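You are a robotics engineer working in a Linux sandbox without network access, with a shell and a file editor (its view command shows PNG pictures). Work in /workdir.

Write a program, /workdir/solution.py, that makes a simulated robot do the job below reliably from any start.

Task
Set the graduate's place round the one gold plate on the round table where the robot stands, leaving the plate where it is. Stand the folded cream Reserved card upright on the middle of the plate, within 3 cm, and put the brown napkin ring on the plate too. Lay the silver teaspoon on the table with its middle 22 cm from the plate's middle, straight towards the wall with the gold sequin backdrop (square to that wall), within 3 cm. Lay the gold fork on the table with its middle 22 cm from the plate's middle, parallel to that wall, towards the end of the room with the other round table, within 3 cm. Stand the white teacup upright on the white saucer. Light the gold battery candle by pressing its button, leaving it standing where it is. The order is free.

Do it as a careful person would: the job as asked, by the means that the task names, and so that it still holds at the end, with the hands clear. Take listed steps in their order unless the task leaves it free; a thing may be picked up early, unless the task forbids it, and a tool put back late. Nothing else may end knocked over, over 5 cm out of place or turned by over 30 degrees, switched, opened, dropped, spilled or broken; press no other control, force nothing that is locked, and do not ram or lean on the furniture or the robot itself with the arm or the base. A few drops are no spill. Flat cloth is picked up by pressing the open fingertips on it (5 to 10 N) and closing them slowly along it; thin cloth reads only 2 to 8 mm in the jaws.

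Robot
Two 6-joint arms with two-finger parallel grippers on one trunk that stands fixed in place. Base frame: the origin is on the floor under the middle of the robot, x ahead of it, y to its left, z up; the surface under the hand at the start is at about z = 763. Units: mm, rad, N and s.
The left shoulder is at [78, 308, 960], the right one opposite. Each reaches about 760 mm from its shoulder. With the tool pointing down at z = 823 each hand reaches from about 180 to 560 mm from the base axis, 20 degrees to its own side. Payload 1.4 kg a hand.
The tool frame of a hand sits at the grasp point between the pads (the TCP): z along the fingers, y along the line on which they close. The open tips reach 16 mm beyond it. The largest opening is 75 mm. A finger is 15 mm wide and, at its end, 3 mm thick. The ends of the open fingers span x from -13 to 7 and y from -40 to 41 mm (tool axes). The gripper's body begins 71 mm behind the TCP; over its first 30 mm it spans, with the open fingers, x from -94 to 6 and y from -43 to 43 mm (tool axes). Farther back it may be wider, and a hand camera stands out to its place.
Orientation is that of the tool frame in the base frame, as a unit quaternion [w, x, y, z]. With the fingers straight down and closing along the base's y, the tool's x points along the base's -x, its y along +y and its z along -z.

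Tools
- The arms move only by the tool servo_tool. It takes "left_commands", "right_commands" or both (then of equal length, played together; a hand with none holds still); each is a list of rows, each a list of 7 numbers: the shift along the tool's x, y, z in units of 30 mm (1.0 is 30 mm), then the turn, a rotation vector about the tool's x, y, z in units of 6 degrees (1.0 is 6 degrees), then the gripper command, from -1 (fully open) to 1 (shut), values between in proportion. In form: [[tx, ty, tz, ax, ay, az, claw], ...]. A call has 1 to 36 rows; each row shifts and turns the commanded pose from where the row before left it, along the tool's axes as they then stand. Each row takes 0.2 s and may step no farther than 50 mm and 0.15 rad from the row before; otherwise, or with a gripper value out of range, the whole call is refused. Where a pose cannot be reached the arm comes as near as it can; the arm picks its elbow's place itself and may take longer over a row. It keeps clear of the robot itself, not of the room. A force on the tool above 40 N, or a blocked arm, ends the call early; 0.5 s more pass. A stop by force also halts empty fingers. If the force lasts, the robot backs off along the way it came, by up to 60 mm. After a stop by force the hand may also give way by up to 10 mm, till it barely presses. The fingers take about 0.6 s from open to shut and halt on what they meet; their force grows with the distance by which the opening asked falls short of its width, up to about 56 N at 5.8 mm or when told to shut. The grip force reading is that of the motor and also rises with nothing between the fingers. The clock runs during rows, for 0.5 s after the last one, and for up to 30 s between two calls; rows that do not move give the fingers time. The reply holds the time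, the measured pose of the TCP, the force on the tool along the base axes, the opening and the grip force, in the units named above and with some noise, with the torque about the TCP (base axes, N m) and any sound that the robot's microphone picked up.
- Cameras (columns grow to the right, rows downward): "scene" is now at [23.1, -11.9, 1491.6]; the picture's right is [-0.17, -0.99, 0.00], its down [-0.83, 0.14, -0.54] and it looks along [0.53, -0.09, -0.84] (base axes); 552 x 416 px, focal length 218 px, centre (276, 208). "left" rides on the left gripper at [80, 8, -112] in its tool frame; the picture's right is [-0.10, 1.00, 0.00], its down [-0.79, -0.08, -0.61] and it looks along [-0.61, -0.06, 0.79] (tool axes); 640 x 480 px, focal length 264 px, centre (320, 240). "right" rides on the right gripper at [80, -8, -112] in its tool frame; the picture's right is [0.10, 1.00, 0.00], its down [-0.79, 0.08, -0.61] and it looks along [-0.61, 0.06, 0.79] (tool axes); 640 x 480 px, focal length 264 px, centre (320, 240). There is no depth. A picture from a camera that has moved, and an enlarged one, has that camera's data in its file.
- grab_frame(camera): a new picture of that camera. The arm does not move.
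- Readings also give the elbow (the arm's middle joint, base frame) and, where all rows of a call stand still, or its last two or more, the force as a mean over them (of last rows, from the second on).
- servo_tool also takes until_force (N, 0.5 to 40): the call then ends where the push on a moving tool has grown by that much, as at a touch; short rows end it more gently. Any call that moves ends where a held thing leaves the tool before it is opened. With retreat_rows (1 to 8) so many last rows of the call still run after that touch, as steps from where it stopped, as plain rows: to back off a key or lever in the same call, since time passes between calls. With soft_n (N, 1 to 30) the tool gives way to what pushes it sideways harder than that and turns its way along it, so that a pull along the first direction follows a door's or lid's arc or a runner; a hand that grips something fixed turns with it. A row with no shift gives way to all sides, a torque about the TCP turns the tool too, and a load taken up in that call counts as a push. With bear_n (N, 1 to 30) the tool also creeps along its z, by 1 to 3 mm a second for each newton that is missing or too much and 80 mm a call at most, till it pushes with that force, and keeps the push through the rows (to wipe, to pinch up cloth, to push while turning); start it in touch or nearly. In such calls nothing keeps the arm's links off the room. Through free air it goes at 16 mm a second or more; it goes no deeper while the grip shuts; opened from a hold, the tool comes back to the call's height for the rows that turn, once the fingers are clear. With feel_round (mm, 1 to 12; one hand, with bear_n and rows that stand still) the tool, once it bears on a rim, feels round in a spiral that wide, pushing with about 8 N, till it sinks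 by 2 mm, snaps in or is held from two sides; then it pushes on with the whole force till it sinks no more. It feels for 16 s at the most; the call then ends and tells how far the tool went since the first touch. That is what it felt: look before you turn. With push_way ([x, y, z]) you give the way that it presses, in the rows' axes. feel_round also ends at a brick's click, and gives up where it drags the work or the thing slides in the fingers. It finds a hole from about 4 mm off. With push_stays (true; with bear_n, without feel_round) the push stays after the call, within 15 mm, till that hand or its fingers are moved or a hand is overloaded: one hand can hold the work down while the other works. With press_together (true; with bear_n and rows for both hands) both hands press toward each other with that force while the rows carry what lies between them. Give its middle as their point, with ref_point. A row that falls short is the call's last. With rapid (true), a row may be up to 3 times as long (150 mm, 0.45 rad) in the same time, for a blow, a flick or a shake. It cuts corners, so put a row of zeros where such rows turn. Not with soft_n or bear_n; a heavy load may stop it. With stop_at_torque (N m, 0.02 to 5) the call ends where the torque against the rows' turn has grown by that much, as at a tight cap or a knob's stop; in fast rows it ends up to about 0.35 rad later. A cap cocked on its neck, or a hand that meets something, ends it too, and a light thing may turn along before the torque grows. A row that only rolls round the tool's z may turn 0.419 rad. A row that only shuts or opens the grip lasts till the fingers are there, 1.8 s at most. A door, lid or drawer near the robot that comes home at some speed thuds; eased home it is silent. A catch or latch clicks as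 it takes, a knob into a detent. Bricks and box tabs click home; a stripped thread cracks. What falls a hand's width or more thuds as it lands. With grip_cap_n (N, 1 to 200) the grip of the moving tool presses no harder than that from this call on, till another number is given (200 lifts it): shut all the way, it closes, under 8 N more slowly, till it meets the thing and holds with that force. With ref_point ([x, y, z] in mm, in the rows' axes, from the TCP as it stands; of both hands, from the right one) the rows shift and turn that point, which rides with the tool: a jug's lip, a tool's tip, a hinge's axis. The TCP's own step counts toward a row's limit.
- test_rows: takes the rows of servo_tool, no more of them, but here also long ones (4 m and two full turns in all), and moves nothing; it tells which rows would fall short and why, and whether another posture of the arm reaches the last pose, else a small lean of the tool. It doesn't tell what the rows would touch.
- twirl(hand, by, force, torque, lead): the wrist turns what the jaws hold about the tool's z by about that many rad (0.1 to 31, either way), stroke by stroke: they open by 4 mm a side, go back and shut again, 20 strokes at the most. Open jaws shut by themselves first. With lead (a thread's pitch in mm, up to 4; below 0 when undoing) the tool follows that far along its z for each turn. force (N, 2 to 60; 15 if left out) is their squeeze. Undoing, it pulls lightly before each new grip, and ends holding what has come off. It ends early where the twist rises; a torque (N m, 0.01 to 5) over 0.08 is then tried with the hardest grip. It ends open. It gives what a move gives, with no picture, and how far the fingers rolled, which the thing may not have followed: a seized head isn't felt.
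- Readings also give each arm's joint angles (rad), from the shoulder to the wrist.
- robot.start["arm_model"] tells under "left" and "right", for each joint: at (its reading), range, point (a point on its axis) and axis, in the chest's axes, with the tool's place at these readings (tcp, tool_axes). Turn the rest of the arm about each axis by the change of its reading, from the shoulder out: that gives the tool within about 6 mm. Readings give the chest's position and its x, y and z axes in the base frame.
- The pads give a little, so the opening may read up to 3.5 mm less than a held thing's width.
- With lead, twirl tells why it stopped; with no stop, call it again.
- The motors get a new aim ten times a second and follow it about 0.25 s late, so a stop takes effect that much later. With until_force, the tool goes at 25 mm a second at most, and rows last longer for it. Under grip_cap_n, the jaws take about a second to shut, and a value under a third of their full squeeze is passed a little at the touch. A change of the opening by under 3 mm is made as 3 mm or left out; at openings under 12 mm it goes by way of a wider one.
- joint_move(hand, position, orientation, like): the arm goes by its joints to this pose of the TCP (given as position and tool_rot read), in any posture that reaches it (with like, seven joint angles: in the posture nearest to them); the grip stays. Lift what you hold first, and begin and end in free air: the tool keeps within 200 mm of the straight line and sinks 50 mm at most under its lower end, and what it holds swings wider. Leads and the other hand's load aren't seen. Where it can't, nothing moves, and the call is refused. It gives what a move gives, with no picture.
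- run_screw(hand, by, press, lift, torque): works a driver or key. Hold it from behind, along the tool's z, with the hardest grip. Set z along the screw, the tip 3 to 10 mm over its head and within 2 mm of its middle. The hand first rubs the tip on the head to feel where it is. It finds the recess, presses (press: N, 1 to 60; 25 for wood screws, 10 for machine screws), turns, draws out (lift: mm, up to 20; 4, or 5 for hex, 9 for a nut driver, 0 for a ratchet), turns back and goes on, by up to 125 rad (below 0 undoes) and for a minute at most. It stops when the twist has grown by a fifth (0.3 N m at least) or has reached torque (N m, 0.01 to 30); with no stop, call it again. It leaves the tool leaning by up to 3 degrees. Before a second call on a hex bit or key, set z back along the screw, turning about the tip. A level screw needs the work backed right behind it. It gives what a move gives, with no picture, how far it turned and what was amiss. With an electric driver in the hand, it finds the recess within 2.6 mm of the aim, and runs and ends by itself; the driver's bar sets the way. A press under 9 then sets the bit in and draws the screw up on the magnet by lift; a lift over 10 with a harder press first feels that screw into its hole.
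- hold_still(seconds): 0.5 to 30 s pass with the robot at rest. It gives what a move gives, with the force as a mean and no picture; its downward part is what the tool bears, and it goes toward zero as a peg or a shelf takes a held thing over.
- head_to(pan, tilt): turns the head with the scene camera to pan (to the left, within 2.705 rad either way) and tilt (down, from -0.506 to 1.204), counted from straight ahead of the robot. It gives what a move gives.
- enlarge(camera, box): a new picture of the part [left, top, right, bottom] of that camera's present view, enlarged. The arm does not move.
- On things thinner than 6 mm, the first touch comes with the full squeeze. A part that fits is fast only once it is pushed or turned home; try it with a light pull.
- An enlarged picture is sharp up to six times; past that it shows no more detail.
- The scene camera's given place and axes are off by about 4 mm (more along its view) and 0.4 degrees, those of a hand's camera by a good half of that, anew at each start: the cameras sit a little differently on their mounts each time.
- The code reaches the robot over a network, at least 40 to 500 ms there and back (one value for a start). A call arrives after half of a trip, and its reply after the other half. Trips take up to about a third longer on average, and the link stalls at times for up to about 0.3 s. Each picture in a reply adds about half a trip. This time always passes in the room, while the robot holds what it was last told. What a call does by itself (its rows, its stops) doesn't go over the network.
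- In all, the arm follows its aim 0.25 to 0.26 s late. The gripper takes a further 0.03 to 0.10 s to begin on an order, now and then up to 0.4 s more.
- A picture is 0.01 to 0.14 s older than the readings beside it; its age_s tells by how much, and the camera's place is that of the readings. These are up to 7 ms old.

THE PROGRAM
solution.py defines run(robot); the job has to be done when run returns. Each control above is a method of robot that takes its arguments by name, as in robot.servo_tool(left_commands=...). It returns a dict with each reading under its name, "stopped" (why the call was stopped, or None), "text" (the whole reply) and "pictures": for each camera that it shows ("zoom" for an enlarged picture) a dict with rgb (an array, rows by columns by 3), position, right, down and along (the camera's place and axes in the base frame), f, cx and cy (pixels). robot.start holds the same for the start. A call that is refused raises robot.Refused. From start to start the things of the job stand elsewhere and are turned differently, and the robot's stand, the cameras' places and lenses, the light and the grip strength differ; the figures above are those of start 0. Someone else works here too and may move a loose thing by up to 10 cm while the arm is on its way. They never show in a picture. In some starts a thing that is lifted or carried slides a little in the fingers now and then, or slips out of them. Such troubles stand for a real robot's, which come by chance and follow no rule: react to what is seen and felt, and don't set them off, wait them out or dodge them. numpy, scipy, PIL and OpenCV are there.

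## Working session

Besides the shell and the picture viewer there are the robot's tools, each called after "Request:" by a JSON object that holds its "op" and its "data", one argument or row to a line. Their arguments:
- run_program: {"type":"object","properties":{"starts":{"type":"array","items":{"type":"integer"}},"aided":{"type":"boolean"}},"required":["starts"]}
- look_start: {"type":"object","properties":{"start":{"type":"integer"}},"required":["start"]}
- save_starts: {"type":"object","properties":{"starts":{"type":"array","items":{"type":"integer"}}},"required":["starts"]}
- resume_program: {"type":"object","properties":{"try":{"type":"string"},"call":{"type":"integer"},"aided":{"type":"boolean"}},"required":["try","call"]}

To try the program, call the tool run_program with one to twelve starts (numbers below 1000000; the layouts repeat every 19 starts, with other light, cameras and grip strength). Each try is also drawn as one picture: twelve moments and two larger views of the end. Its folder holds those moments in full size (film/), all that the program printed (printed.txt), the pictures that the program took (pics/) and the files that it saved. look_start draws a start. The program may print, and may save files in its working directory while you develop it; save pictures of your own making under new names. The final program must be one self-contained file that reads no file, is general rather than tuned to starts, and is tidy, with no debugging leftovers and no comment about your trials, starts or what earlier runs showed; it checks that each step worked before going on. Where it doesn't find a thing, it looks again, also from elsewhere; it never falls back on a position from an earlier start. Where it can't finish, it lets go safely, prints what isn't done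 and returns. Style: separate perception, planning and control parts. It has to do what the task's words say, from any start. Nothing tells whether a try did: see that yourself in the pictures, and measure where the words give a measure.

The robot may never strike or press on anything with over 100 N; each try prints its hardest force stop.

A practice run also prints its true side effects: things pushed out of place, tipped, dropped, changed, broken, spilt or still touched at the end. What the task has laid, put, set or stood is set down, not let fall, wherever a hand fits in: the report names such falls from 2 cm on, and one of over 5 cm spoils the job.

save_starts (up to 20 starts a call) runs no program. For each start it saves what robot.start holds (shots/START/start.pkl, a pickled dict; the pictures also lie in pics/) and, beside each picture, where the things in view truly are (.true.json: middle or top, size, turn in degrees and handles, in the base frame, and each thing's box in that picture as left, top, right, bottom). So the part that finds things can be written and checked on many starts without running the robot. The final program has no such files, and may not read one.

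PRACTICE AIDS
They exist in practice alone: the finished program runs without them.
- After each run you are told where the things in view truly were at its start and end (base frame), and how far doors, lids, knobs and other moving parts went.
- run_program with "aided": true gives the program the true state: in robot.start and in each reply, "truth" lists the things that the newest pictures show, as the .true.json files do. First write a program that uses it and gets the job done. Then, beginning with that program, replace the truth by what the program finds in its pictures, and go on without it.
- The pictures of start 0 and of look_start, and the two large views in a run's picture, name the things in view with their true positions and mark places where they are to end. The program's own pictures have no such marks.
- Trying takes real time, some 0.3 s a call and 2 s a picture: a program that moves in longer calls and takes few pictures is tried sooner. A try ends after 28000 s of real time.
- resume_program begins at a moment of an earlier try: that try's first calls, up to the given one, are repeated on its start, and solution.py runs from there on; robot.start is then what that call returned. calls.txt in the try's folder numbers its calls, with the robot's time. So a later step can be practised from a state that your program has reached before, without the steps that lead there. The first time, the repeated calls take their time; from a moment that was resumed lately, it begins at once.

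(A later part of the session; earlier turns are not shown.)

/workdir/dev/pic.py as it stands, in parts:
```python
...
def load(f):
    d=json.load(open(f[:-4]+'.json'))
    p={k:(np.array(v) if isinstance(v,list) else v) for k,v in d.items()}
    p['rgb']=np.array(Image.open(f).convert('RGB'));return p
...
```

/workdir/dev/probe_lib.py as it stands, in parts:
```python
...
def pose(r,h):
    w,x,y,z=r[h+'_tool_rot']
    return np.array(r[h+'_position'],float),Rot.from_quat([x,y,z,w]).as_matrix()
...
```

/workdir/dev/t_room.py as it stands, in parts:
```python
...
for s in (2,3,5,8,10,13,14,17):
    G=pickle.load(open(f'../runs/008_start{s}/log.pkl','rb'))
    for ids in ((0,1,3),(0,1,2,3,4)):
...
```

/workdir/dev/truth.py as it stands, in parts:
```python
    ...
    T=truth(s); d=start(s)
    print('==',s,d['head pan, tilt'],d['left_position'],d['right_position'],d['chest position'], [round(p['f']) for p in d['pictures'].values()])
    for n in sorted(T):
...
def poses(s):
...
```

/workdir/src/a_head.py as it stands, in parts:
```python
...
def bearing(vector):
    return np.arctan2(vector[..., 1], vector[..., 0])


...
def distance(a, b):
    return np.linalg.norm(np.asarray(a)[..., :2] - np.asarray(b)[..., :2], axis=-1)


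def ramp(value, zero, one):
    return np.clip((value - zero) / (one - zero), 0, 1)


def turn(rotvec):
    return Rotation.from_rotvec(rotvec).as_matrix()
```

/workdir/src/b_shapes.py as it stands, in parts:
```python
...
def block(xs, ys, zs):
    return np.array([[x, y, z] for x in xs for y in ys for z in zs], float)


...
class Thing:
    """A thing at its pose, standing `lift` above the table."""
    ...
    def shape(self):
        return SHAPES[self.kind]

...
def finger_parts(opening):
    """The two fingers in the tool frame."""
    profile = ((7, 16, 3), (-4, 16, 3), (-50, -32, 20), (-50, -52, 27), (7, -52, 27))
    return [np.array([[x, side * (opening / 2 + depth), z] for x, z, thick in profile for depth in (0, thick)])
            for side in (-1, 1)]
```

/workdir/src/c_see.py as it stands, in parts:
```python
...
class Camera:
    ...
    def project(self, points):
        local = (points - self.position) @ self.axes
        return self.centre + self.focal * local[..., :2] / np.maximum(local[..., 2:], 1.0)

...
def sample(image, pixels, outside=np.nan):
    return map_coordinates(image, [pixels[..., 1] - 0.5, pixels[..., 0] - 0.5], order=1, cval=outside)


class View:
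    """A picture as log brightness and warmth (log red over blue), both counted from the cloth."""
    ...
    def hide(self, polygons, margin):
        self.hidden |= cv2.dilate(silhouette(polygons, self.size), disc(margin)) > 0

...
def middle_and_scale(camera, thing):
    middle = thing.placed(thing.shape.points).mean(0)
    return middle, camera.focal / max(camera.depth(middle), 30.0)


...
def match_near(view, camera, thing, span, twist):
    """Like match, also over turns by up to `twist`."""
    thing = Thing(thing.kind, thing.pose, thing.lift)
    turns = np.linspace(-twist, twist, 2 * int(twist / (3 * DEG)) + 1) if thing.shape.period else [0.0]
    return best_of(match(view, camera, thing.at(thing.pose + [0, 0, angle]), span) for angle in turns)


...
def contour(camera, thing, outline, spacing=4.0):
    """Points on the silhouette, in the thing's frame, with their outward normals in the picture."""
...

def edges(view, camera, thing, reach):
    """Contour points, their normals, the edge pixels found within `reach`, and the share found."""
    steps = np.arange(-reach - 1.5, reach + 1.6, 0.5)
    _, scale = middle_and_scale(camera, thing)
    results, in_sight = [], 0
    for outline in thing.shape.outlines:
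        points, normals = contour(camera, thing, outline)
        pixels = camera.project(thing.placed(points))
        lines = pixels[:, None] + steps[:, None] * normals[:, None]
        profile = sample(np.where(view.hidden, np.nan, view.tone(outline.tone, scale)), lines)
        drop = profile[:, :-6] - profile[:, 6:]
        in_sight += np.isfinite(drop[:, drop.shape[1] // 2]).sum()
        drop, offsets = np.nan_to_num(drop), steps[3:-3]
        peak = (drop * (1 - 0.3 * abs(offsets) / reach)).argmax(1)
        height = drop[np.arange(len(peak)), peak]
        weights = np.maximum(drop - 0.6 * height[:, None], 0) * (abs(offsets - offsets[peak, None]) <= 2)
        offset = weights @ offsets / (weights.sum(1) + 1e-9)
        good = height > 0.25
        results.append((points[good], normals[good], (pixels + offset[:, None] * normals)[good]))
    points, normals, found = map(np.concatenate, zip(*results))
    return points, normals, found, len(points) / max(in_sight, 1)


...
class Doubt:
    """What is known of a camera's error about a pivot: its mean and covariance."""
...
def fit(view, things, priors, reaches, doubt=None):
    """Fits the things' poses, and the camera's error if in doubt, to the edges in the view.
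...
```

View /workdir/dev/s.png

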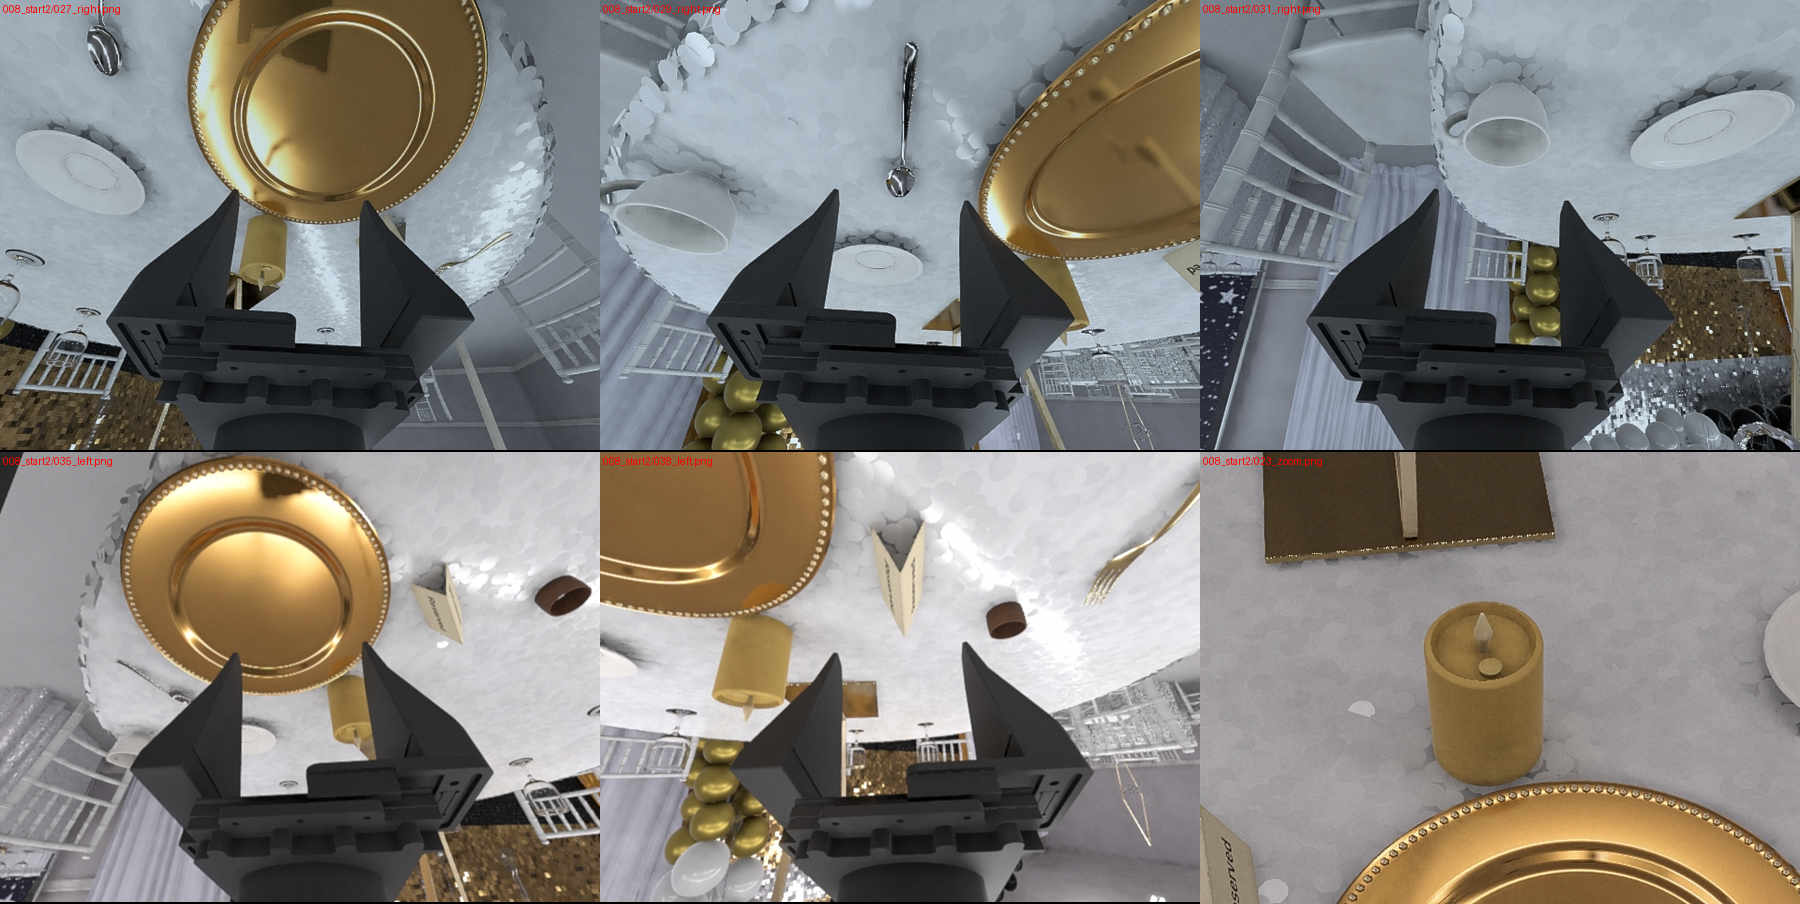

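```bash
cd /workdir && cat > src/e_linkage.py <<'EOF'
def tool_axes(stance):
    """The tool's axes, as columns, for one stance or an array of them."""
    angles = stance[..., [3, 5, 4]] * [1, 1, -1]
    return Rotation.from_euler('ZXY', angles).as_matrix() * [-1, 1, -1]


@dataclass
class Pose:
    """The place of the fingertips and the tool's axes."""
    tip: np.ndarray
    axes: np.ndarray

    @staticmethod
    def of(stance):
        return Pose(stance[..., :3], tool_axes(stance))

    @staticmethod
    def read(reply, hand):
        axes = Rotation.from_quat(np.roll(reply[hand + '_tool_rot'], -1)).as_matrix()
        return Pose(reply[hand + '_position'] + axes @ TIP, axes)

    @property
    def stance(self):
        yaw, cant, pitch = Rotation.from_matrix(self.axes * [-1, 1, -1]).as_euler('ZXY')
        return np.r_[self.tip, yaw, -pitch, cant]

    def placed(self, points):
        """Points of the tool frame, in the base frame."""
        return self.tip[..., None, :] + (points - TIP) @ np.swapaxes(self.axes, -1, -2)

    def moved(self, change):
        """The pose turned by change[:3] about the fingertips and shifted by change[3:]."""
        return Pose(self.tip + change[3:], turn(change[:3]) @ self.axes)

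    def change_to(self, other):
        return np.r_[Rotation.from_matrix(other.axes @ self.axes.T).as_rotvec(), other.tip - self.tip]


class Linkage:
    """The joints of one arm, in closed form."""
    SHOULDER, UPPER_ARM, FOREARM, ELBOW_KINK, WRIST_LINK = 20.0, 264.0, 252.2, 0.24, 74.0
    WRIST = np.array([[-44.0, 0.0, -166.0]])
    LOWEST = np.array([-2.6, -1.54, ELBOW_KINK, -1.536, -1.536, -2.06])
    HIGHEST = np.array([2.6, 2.06, 3.05, 1.536, 1.536, 2.06])

    def __init__(self, side):
        self.side = side
        self.foot = np.array([60.0, 300.0 * side, 960.0])

    def solve(self, pose):
        """The six joints' angles, a point on each axis and each axis."""
        wrist, along = pose.placed(self.WRIST)[..., 0, :], pose.axes[..., 2]
        swing = bearing(wrist - self.foot)
        out = np.stack([np.cos(swing), np.sin(swing), 0 * swing], -1)
        up = np.broadcast_to([0.0, 0.0, 1.0], out.shape)
        across = np.cross(up, out)

        def pitch(vector):
            return np.arctan2(dot(vector, out), vector[..., 2])

        def pointing(angle):
            return out * np.sin(angle)[..., None] + up * np.cos(angle)[..., None]

        def corner(near, far):
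            return np.arccos(np.clip((near ** 2 + span ** 2 - far ** 2) / (2 * near * span), -1, 1))

        link = pitch(along) % (2 * np.pi)
        shoulder, fourth = self.foot + self.SHOULDER * out, wrist - self.WRIST_LINK * pointing(link)
        span = np.linalg.norm(fourth - shoulder, axis=-1)
        upper = pitch(fourth - shoulder) - corner(self.UPPER_ARM, self.FOREARM)
        fore = pitch(fourth - shoulder) + corner(self.FOREARM, self.UPPER_ARM) + self.ELBOW_KINK
        fifth = pointing(link + np.pi / 2)
        angles = [swing, upper, fore - upper, link - fore, np.arcsin(dot(along, across)),
                  np.arctan2(dot(fifth, pose.axes[..., 1]), dot(fifth, pose.axes[..., 0]))]
        points = [shoulder - self.SHOULDER * out, shoulder, shoulder + self.UPPER_ARM * pointing(upper),
                  fourth, wrist, wrist]
        return np.stack(angles, -1), np.stack(points, -2), np.stack([up, across, across, across, fifth, along], -2)

    def margin(self, stances):
        """How far the tightest joint stays from its limit; 0 or less where out of reach."""
        angles = self.solve(Pose.of(stances))[0]
        return (np.minimum(angles - self.LOWEST, self.HIGHEST - angles) * [1, 1, 0.5, 1, 1, 1]).min(-1)


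EOF
python3 - <<'EOF'
import re
p='/workdir/src/a_head.py';s=open(p).read()
s=s.replace("def ramp(","def dot(a, b):\n    return (a * b).sum(-1)\n\n\ndef ramp(")
open(p,'w').write(s)
EOF
cat > dev/lib.py <<'EOF'
import glob,sys,pickle,time,os
def source(upto='z'):
    return ''.join(open(f).read() for f in sorted(glob.glob('/workdir/src/[a-z]_*.py')) if os.path.basename(f)[0]<=upto)
EOF
cat > dev/t_kin.py <<'EOF'
from lib import *
exec(source('e'))
np.set_printoptions(precision=3,suppress=True,linewidth=200)
L=pickle.load(open('../runs/006_start0/log.pkl','rb'))
for h,r,p in L[1][::4]:
    k=Linkage(1 if h=='left' else -1);P=Pose.read(r,h)
    a,pt,ax=k.solve(P);print(h,a,np.delete(r[h+'_joint angles'],2),pt[2]-r[h+'_elbow'],k.margin(P.stance).round(2))
print(r['text'])
print({k:v for k,v in p.items() if k!='rgb'})
EOF
cd dev && python3 t_kin.py
```

```text
right [ 0.28   0.408  1.406  1.315 -0.    -0.116] [0.281 0.407 1.407 1.316 1.571 0.117] [-0.075  0.588  0.355] 0.22
right [ 0.275  0.397  1.427  1.306 -0.    -0.113] [0.276 0.396 1.428 1.306 1.571 0.113] [0.622 0.084 0.491] 0.23
right [0.118 0.619 1.317 1.071 0.1   0.662] [ 0.117  0.62   1.316  1.072  1.47  -0.663] [-0.14   0.411  0.025] 0.47
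right [0.274 0.114 1.717 0.541 0.06  0.053] [ 0.276  0.113  1.716  0.543  1.513 -0.052] [ 0.054 -0.358  0.287] 0.67
left [-0.446  0.509  1.287  1.349  0.001  0.01 ] [0.445 0.51  1.286 1.351 1.573 0.01 ] [ 0.364 -0.142 -0.426] 0.19
left [-0.591  0.706  1.043  1.114  0.019  0.582] [0.592 0.707 1.04  1.115 1.59  0.581] [ 0.11   0.331 -0.252] 0.4
left [-0.554  0.425  1.32   0.638  0.014  0.018] [0.553 0.424 1.321 0.639 1.585 0.017] [ 0.387  0.277 -0.673] 0.54
time_s: 59.8
left_position: [497.8, 31.3, 1012.7]
left_tool_rot: [0.357, 0.243, 0.896, -0.098]
left_force: [-2.6, 3.4, -2.9]
left_torque: [0.02, 0.04, -0.05]
left_grip_width: 75.2
left_grasp_force: 0.1
left_joint angles: [0.553, 0.424, 0.0, 1.321, 0.639, 1.585, 0.017]
left_elbow: [169.2, 232.0, 1201.2]
right_position: [123.4, -560.7, 1000.5]
right_tool_rot: [0.07, 0.602, 0.794, -0.051]
right_force: [0.5, 2.0, -1.1]
right_torque: [0.01, 0.01, 0.0]
right_grip_width: 75.2
right_grasp_force: 0.1
right_joint angles: [-1.333, -0.003, 0.0, 1.733, 1.241, 1.56, -0.035]
right_elbow: [63.9, -318.2, 1224.1]
left joints allow a turn about the tool's z of: [2.094, -2.094]
chest position: [0.1, -0.1, 960.1]
chest axes: [[1.0, 0.0, 0.0], [0.0, 1.0, 0.0], [0.0, 0.0, 1.0]]
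head pan, tilt: [-0.171, 1.002]
{'position': array([ 385.8,  106.5, 1039.4]), 'right': array([0.566, 0.822, 0.065]), 'down': array([ 0.092, -0.141,  0.986]), 'along': array([ 0.82 , -0.552, -0.155]), 'f': 263.5, 'cx': 320.0, 'cy': 240.0, 'age_s': 0.048}
```

```bash
cd /workdir && cat > src/f_handeye.py <<'EOF'
class HandEye:
    """Learns from a hand camera's pictures how far the hand truly lies from where it is read.

    The error is a turn about the fingertips and a shift. It is modelled as joint errors that vary
    smoothly with posture, an error of the survey's frame, and a part that fades with distance.
    """
    WAVES = ((1.5, 1.2 * DEG), (4.0, 0.25 * DEG))
    JOINT_SPREAD = 2.0 * DEG
    FRAME_SPREAD = np.repeat([0.4 * DEG, 6.0], 3)
    LOCAL_SPREAD = np.repeat([0.4 * DEG, 2.0], 3)
    NOISE = np.diag(np.repeat([0.15 * DEG, 0.8], 3) ** 2)
    OPEN_TIPS = np.array([[3.5, -38.8, 16.0], [3.5, 38.8, 16.0]])

    def __init__(self, linkage):
        count = 6 * (3 + 2 * len(self.WAVES))
        self.linkage = linkage
        self.weights, self.covariance = np.zeros(count), np.eye(count)
        self.last_look = np.zeros(3)
        self.mounts = []

    def kept(self, pose):
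        """How much of each weight still holds at this distance from the last look."""
        fade = np.exp(-np.linalg.norm(pose.tip - self.last_look) / 300)
        return np.r_[np.ones(len(self.weights) - 6), np.full(6, fade)]

    def features(self, pose):
        angles, points, axes = self.linkage.solve(pose)
        joints = np.c_[axes, np.cross(axes, pose.tip - points)].T
        waves = [spread * joints * wave(rate * angles) for rate, spread in self.WAVES for wave in (np.sin, np.cos)]
        return np.hstack([self.JOINT_SPREAD * joints, *waves, np.diag(self.FRAME_SPREAD), np.diag(self.LOCAL_SPREAD)])

    def error(self, reading):
        return self.features(reading) @ (self.weights * self.kept(reading))

    def true_pose(self, reading):
        return reading.moved(self.error(reading))

    def reading_for(self, pose):
        """What the arm must read for the hand to be truly at the pose."""
        reading = pose
        for _ in range(3):
            reading = pose.moved(-self.error(reading))
        return reading

    def doubt(self, reading):
        kept, features = self.kept(reading), self.features(reading)
        self.weights = self.weights * kept
        self.covariance = self.covariance * np.outer(kept, kept) + np.diag(1 - kept ** 2)
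        self.last_look = reading.tip
        return Doubt(reading.tip, features @ self.weights, features @ self.covariance @ features.T + self.NOISE)

    def learn(self, reading, before, after):
        gain = self.covariance @ self.features(reading).T @ np.linalg.inv(before.covariance)
        self.weights = self.weights + gain @ (after.mean - before.mean)
        self.covariance = self.covariance - gain @ (before.covariance - after.covariance) @ gain.T

    def sight_fingertips(self, view, reading):
        """Notes where the open fingertips show, which tells how the camera sits on its mount."""
        tips, seen = reading.placed(self.OPEN_TIPS), []
        for column, row in view.camera.project(tips).astype(int):
            light = view.light[row - 20:row + 30, column - 22:column + 22]
            finger = np.percentile(light[-8:], 20)
            dark = light < np.log((np.exp(finger) + np.exp(np.percentile(light[:12], 50))) / 2)
            labels = cv2.connectedComponents(dark.astype(np.uint8))[1]
            rows, columns = np.nonzero(labels == labels[-1, light[-1].argmin()])
            top = rows <= rows.min() + 2
            if rows.min() < 3 or top.sum() > 24 or np.percentile(light[:12], 10) < finger + 0.6:
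                return
            seen.append([columns[top].mean() + column - 21.5, rows.min() + row - 20])
        self.mounts.append(least_squares(
            lambda mount: (view.camera.project(tips - reading.axes @ mount) - seen).ravel(), np.zeros(3)).x)

    def view(self, picture, reading, opening, held_points=None):
        """The picture as a View from the camera's true mount, with the hand and its load hidden."""
        view = View(picture)
        if opening > 74:
            self.sight_fingertips(view, reading)
        if self.mounts:
            view.camera.position += reading.axes @ np.median(self.mounts, axis=0)
        parts = finger_parts(opening) + [block((-94, 7), (-70, 70), (-70, -48))]
        parts += [] if held_points is None else [held_points]
        view.hide([view.camera.project(reading.placed(part)) for part in parts], 7)
        view.hidden[335:] = True
        return view

    def observe(self, view, reading, things):
        """Updates the error from the things in view; returns those that were seen, as they lie now."""
        doubt = self.doubt(reading)
        camera = view.camera.moved(doubt.mean, doubt.pivot)
        turn_spread, shift_spread = np.sqrt(np.diag(doubt.covariance).reshape(2, 3).sum(1))
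        found, priors = [], []
        for thing in things:
            share = share_in_sight(view, camera, thing)
            if share > 0.3:
                slack = shift_spread + turn_spread * np.linalg.norm(middle_and_scale(camera, thing)[0] - camera.position)
                best = match_near(view, camera, thing, 16 + 2 * slack, 9 * DEG)
                if best.score > 0.7 * share * thing.shape.least_score:
                    found.append(best)
                    priors.append((thing.pose, 3.0 if distance(best.xy, thing.xy) < 6 + 2 * slack else 15.0))
        if not found:
            return {}
        reaches = (16, 10, 6, 4, 3) if turn_spread > 2 * DEG else (8, 5, 3, 3)
        fitted, after, agreeing = fit(view, found, priors, reaches, doubt)
        self.learn(reading, doubt, after)
        return {thing.kind: thing for thing, count in zip(fitted, agreeing) if count >= 12}


EOF
python3 - <<'EOF'
p='/workdir/src/c_see.py';s=open(p).read()
s=s.replace('''def edges(view''','''def share_in_sight(view, camera, thing):
    """How much of the thing's contour should show in the view, from near enough to be told."""
    points, _ = contour(camera, thing, thing.shape.outlines[0])
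    if not len(points) or middle_and_scale(camera, thing)[1] < 0.55:
        return 0.0
    return 1 - sample(view.hidden.astype(np.float32), camera.project(thing.placed(points)), 1).mean()


def edges(view''')
open(p,'w').write(s)
EOF
cat > dev/vis.py <<'EOF'
import numpy as np,cv2
from PIL import Image
def overlay(G,rgb,view,camera,things,col=(255,0,0),im=None):
    if im is None:
        im=rgb.copy();im[view.hidden]=im[view.hidden]//2+np.array([0,0,60],np.uint8)
    for t in things:
        for o in t.shape.outlines:
            p,_=G['contour'](camera,t,o)
            for u in camera.project(t.placed(p)):
                if 0<=u[0]<im.shape[1] and 0<=u[1]<im.shape[0]: im[int(u[1]),int(u[0])]=col
    return im
def grid(ims,cols,out='/workdir/dev/s.png'):
    h=max(i.shape[0] for i in ims);w=max(i.shape[1] for i in ims)
    W=np.zeros((h*((len(ims)+cols-1)//cols),w*cols,3),np.uint8)
    for k,i in enumerate(ims):W[k//cols*h:k//cols*h+i.shape[0],k%cols*w:k%cols*w+i.shape[1]]=i
    Image.fromarray(W).save(out)
EOF
cat > dev/t_hand.py <<'EOF'
from lib import *
exec(source('f'))
from truth import poses
from vis import *
np.set_printoptions(precision=1,suppress=True,linewidth=220)
ims=[]
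for s in map(int,sys.argv[1:]):
    G=pickle.load(open(f'../runs/008_start{s}/log.pkl','rb'));P=poses(s)
    T=[Thing(k,v) for k,v in P.items()]
    E={'left':HandEye(Linkage(1)),'right':HandEye(Linkage(-1))}
    for key,h in(('right','right'),('h_spoon','right'),('h_cup','right'),('left','left'),('h_card','left')):
        r,p=G[key];rd=Pose.read(r,h);e=E[h];t0=time.time()
        v=e.view(p,rd,r[h+'_grip_width']);e0=e.error(rd)
        seen=e.observe(v,rd,T);e1=e.error(rd)
        sc=np.repeat([1/DEG,1],3)
        print(s,key,'err',e1*sc,'innov',(e1-e0)*sc,'mount',e.mounts[-1] if e.mounts else None,len(e.mounts),' '.join(f'{k}:{t.score:.2f}{t.xy-P[k][:2]}' for k,t in seen.items()),f'{time.time()-t0:.1f}s')
        cam=v.camera.moved(e1,rd.tip)
        ims.append(overlay(globals(),p['rgb'],v,cam,seen.values())[:340])
grid(ims[:12],3)
EOF
cd dev && python3 t_hand.py 2 3 5 8 10 13 14 17
```

```text
2 right err [ 2.2 -1.9 -1.6 -3.4  2.4  2.5] innov [ 2.2 -1.9 -1.6 -3.4  2.4  2.5] mount None 0 plate:0.44[0.  0.6] candle:0.36[0.9 0.3] spoon:0.19[-1.2 -0.1] saucer:0.56[ 1.3 -0.7] 0.2s
2 h_spoon err [ 1.2 -2.6 -1.3  3.5 -0.4  0.2] innov [ 0.2 -0.   0.2  3.8 -1.5 -3.1] mount None 0 spoon:0.57[-0.2 -0.5] cup:0.63[-1.   2.1] saucer:0.35[-0.6 -0.6] 0.2s
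2 h_cup err [ 0.8 -3.1 -0.4 -0.3 -1.5  2.6] innov [ 0.5  0.1  0.3 -4.6  1.3 -2.7] mount [-2.   0.5  1.3] 1 cup:0.42[ 0.  -0.3] saucer:0.45[ 2.6 -0.3] 0.1s
2 left err [ 0.4 -1.5  3.  -4.6 -0.1 -0.5] innov [ 0.4 -1.5  3.  -4.6 -0.1 -0.5] mount None 0 plate:0.68[ 0.2 -0.7] card:0.67[-1.   0.6] ring:0.38[2.4 0.8] spoon:0.25[-0.5 -0.9] 0.2s
2 h_card err [-0.6 -1.2  2.7 -7.  -2.6  2.3] innov [-0.3  0.2 -0.3 -3.2 -2.4  1.6] mount [-0.5 -0.9  1.3] 1 candle:0.51[ 1.6 -0.5] card:0.81[-2.8 -0.9] ring:0.55[3.  0.9] fork:0.25[-0.6  0.7] 0.2s
3 right err [-0.8  0.5 -0.3 -0.2 -5.5 -0.1] innov [-0.8  0.5 -0.3 -0.2 -5.5 -0.1] mount None 0 plate:0.41[-0.5 -0.6] candle:0.31[1.1 0.4] saucer:0.48[-0.8  0.4] 0.1s
3 h_spoon err [ 0.1  1.2 -0.  -5.5  3.   1.3] innov [ 0.3  0.3  0.2 -2.1  5.8  1.7] mount [-4.7  2.1  3.2] 1 spoon:0.47[ 0.7 -1. ] 0.1s
3 h_cup err [ 0.8  1.4 -0.3 -2.6  5.4 -4.6] innov [ 0.6 -0.1 -0.1  3.6  2.6 -3.1] mount [-4.5  2.8  3.6] 2 cup:0.59[0.9 0.6] saucer:0.61[-2.5 -1.4] 0.1s
3 left err [-0.5 -1.3 -1.2 -0.9 -6.1 -5. ] innov [-0.5 -1.3 -1.2 -0.9 -6.1 -5. ] mount None 0 plate:0.51[-0.7 -0.1] card:0.79[-0.6  0.4] ring:0.40[2.1 2. ] spoon:0.26[-0.6 -2.6] 0.2s
3 h_card err [ 0.4 -0.6 -1.2  1.5 -6.9  0. ] innov [ 0.2  0.4 -0.2  1.1 -2.4  2.9] mount None 0 candle:0.51[0.6 0.2] card:0.81[-0.6 -1.1] fork:0.54[-0.1 -0.5] saucer:0.21[-0.7  2.2] 0.2s
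5 right err [ 1.9 -0.4 -0.8 -1.  -0.7 -1.2] innov [ 1.9 -0.4 -0.8 -1.  -0.7 -1.2] mount None 0 plate:0.46[-0.7  0.4] candle:0.33[0.8 0.4] saucer:0.43[ 0.2 -0.5] 0.1s
5 h_spoon err [ 1.2 -1.4 -0.6 -2.1  1.5  2.7] innov [ 0.1  0.1 -0.1 -1.8  2.4  3.2] mount [-5.5 -0.   5.6] 1 spoon:0.52[ 0.5 -0.4] 0.1s
5 h_cup err [ 2.  -1.4  0.2 -1.   2.8 -2.1] innov [ 1.  -0.3  0.1  3.   1.6 -5. ] mount [-5.2  0.9  6.2] 2 cup:0.61[-1.6 -0.1] saucer:0.61[ 0.3 -0. ] 0.1s
5 left err [ 2.2 -0.9 -1.4 -2.4  0.4 -0.1] innov [ 2.2 -0.9 -1.4 -2.4  0.4 -0.1] mount None 0 plate:0.64[-1.2 -1.3] candle:0.31[ 1.1 -0.6] card:0.66[-1.2  1.3] ring:0.52[1.8 1.8] spoon:0.39[-0.7 -0.7] 0.2s
5 h_card err [ 2.6  0.9 -1.2 -6.6 -0.   3.9] innov [ 0.3  1.  -0.4 -4.4  0.6  3.5] mount [-2.6 -3.1  1.3] 1 candle:0.59[-0.3  0.8] card:0.67[ 0.2 -1.4] ring:0.56[2.3 0.1] fork:0.31[-2.1  0.6] 0.2s
8 right err [-0.3 -0.2  0.2 -1.3 -2.8  4.5] innov [-0.3 -0.2  0.2 -1.3 -2.8  4.5] mount None 0 plate:0.40[-1.   0.2] candle:0.34[1.1 0.7] card:0.32[0.4 1.2] spoon:0.21[-0.7 -1.3] saucer:0.36[ 0.3 -0.6] 0.2s
8 h_spoon err [0.4 0.2 0.9 1.6 1.8 2.5] innov [ 0.9  0.2  0.7  2.6  4.1 -1.8] mount None 0 spoon:0.57[ 0.1 -1.2] cup:0.57[-1.2  1.2] 0.1s
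8 h_cup err [ 0.9  0.4  1.  -0.8  4.1 -4. ] innov [ 0.5  0.4 -0.1 -6.2  0.8 -6.8] mount [-5.9  1.3 -1.3] 1 cup:0.40[ 1.2 -1. ] saucer:0.39[0.7 0.4] 0.1s
8 left err [ 2.6 -3.1 -3.9  6.2  5.9 -1.8] innov [ 2.6 -3.1 -3.9  6.2  5.9 -1.8] mount None 0 plate:0.66[0.  0.4] card:0.77[-0.5  1.2] spoon:0.24[ 0.2 -1.8] 0.2s
8 h_card err [ 4.1 -1.3 -3.2 -0.5  2.8  1.4] innov [ 0.   0.7 -0.6 -4.3 -4.7  1. ] mount [-2.8  3.  -0.5] 1 candle:0.30[1.3 1.7] card:0.77[0.2 0.1] ring:0.59[ 2.7 -0.1] fork:0.40[-1.9 -1.1] saucer:0.20[-1.2  1.3] 0.3s
10 right err [-1.5 -1.  -2.6 -0.4 -5.  -0. ] innov [-1.5 -1.  -2.6 -0.4 -5.  -0. ] mount None 0 plate:0.42[ 0.4 -0.3] candle:0.33[-0.3 -0.1] card:0.44[0.4 0.5] spoon:0.20[ 0.6 -2. ] saucer:0.24[-0.6  1.7] 0.3s
10 h_spoon err [-1.6 -0.3 -2.5 -7.9  1.3  4.3] innov [-0.1 -0.1  0.2 -4.3  6.1  4.3] mount [-9.2 -5.3 13.6] 1 spoon:0.46[ 1.  -3.7] cup:0.43[1.7 1.5] 0.1s
10 h_cup err [ 0.3 -0.2 -2.7 -5.6  7.8  1.7] innov [ 1.1 -0.2 -0.3  4.1  3.1 -1.9] mount [-1.1 -2.9  2.6] 2 cup:0.65[ 0.3 -0.8] saucer:0.52[-1.8  0.2] 0.1s
10 left err [ 2.6  0.9 -2.5 -2.3  9.9 -0.9] innov [ 2.6  0.9 -2.5 -2.3  9.9 -0.9] mount None 0 plate:0.40[-0.8 -0.4] card:0.72[-1.7  0.4] ring:0.53[2.6 2.4] spoon:0.22[-0.5 -2.6] 0.2s
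10 h_card err [ 2.8  2.  -2.4 -5.   5.1 -4. ] innov [ 0.   0.7 -0.5 -0.4 -2.9 -1.7] mount [-0.8 -2.6  0.2] 1 candle:0.30[0.9 0.5] card:0.84[-1.5 -0.5] fork:0.63[ 0.2 -0.6] saucer:0.17[-0.5  1.4] 0.2s
13 right err [-0.1 -1.9 -0.5 -0.7 -1.7  2.1] innov [-0.1 -1.9 -0.5 -0.7 -1.7  2.1] mount None 0 plate:0.45[0.2 0. ] candle:0.36[1.  0.1] spoon:0.21[-0.5 -0.2] saucer:0.32[-0.   0.1] 0.2s
13 h_spoon err [-0.6 -1.2 -0.1  0.6 -1.8  1. ] innov [ 0.4  0.2  0.4  1.3  1.4 -2.2] mount None 0 card:0.32[0.4 0.9] spoon:0.61[-0.3 -1.2] cup:0.39[-0.9  0.6] 0.2s
13 h_cup err [-0.1 -1.  -0.1 -1.8 -0.2 -1. ] innov [ 0.6  0.2 -0.1 -3.8  1.2 -5.5] mount [-2.9  1.3  0.7] 1 cup:0.44[ 0.7 -0.5] saucer:0.41[0.7 0. ] 0.1s
13 left err [-1.5 -1.6  3.  -1.8 -6.  -1.5] innov [-1.5 -1.6  3.  -1.8 -6.  -1.5] mount None 0 plate:0.59[ 0.9 -0.7] candle:0.29[ 3.  -0.4] card:0.57[-2.4  1. ] ring:0.48[3.4 0.4] spoon:0.40[-1. -1.] 0.2s
13 h_card err [-1.7 -1.2  2.8 -8.2 -7.1  6. ] innov [-0.1  0.6  0.  -9.  -2.9  5.6] mount [-3.6  1.1  6.4] 1 candle:0.41[ 0.7 -0.2] card:0.72[-1.4 -1.2] ring:0.55[2.6 0.2] fork:0.24[0.6 1.9] 0.2s
14 right err [-0.8  2.3  0.7 -2.3 -5.6 -2.5] innov [-0.8  2.3  0.7 -2.3 -5.6 -2.5] mount None 0 plate:0.30[-0.6  0.5] candle:0.29[0.1 0.3] saucer:0.57[-0.1 -0.6] 0.1s
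14 h_spoon err [ 1.6  2.5  1.2 -2.8  7.6 -4.5] innov [ 1.   0.3  0.6  1.9  8.  -1.6] mount [-3.8  0.9  3.5] 1 spoon:0.48[-0.8 -1.2] cup:0.32[0.  0.5] 0.2s
14 h_cup err [  2.2   2.8   1.4  -0.5  11.7 -10.9] innov [ 0.6  0.5 -0.2 -2.7  2.8 -2.2] mount [-3.8  0.4  3.4] 2 cup:0.43[ 1.7 -0.8] saucer:0.34[-0.7 -0.4] 0.1s
14 left err [ 1.  -1.9 -2.5  0.5 -5.5 -0.9] innov [ 1.  -1.9 -2.5  0.5 -5.5 -0.9] mount None 0 plate:0.63[-1.1 -0.9] candle:0.29[ 1.  -0.7] card:0.75[-0.9  1.6] ring:0.73[1.5 1.3] spoon:0.29[-0.7 -1.1] 0.2s
14 h_card err [ 2.  -0.4 -2.3 -6.6 -3.4  5.7] innov [-0.   0.6 -0.4 -8.5  0.7  5.1] mount [-7.7  0.6  5.4] 1 candle:0.43[ 1.2 -0.4] card:0.75[-0.3 -0.4] ring:0.48[ 2.4 -0.5] fork:0.21[-1.8  1. ] 0.2s
17 right err [ -3.6   3.1   3.3  -0.7 -11.1  -0.9] innov [ -3.6   3.1   3.3  -0.7 -11.1  -0.9] mount None 0 plate:0.24[-0.7  0.2] candle:0.28[1.1 0.4] spoon:0.21[-1.7 -0.1] saucer:0.55[-0.  -0.2] 0.2s
17 h_spoon err [-0.8  4.4  3.8 -1.1  2.3 -5.5] innov [ 0.9  0.2  0.8  4.8  8.1 -3.3] mount None 0 spoon:0.52[-0.2 -2.4] cup:0.47[-0.3  1.3] saucer:0.08[-1.8  0.1] 0.2s
17 h_cup err [  0.8   5.5   3.3  -0.5  11.6 -14.6] innov [ 0.7  0.8 -0.  -5.5  5.5 -4.9] mount [-2.9 -0.5  1. ] 1 spoon:0.23[ 0.8 -2.9] cup:0.37[ 2.5 -0.4] saucer:0.44[ 0.8 -0.1] 0.2s
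17 left err [ 2.2  0.1  0.3 -0.4  6.  -3.5] innov [ 2.2  0.1  0.3 -0.4  6.  -3.5] mount None 0 plate:0.61[-0.6 -0.2] candle:0.28[0.8 0.8] card:0.73[-1.1  0.9] ring:0.45[2. 1.] spoon:0.28[-0.4 -1.6] 0.2s
17 h_card err [  1.5   0.9  -0.2 -11.1   6.1   0.8] innov [-0.3  0.3 -0.8 -8.5  0.4  5.2] mount [-8.8 -5.2 12.4] 1 candle:0.36[ 2.4 -0.4] card:0.70[ 1.1 -1.2] 0.1s
```

View /workdir/dev/s.png

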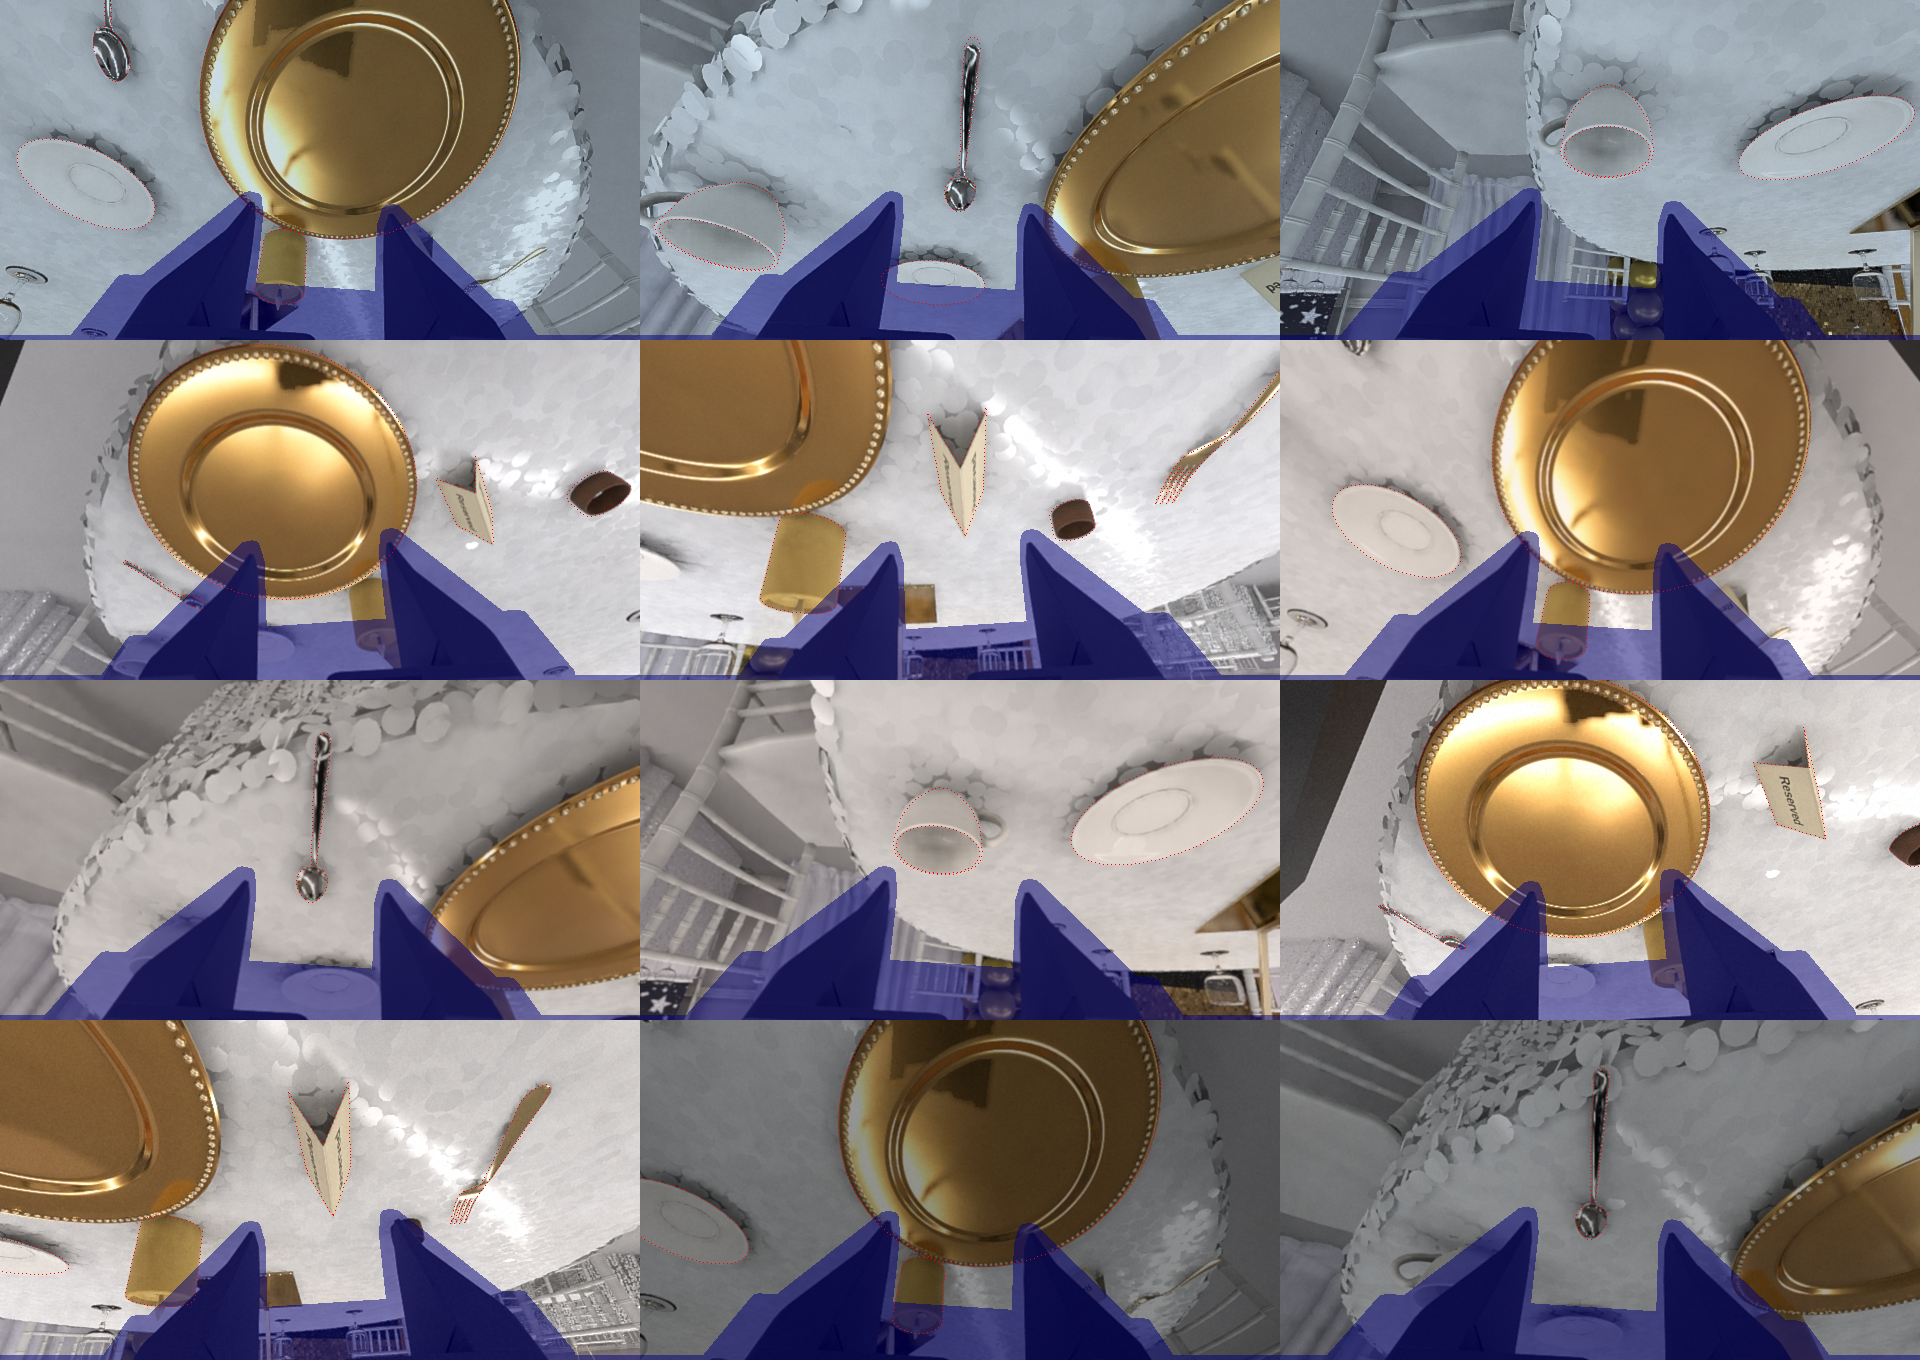

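```bash
cd /workdir/dev && cat > t_tips.py <<'EOF'
from lib import *
exec(source('f'))
from vis import *
ims=[]
for s,key in((2,'h_spoon'),(10,'h_spoon'),(17,'h_card'),(5,'left')):
    G=pickle.load(open(f'../runs/008_start{s}/log.pkl','rb'));r,p=G[key]
    im=(255*(p['rgb'][180:350,150:490]/255)**.6).astype(np.uint8)
    ims.append(cv2.resize(im,None,fx=2.7,fy=2.7,interpolation=cv2.INTER_CUBIC))
grid(ims,2)
EOF
python3 t_tips.py
```

```text
(no output)
```

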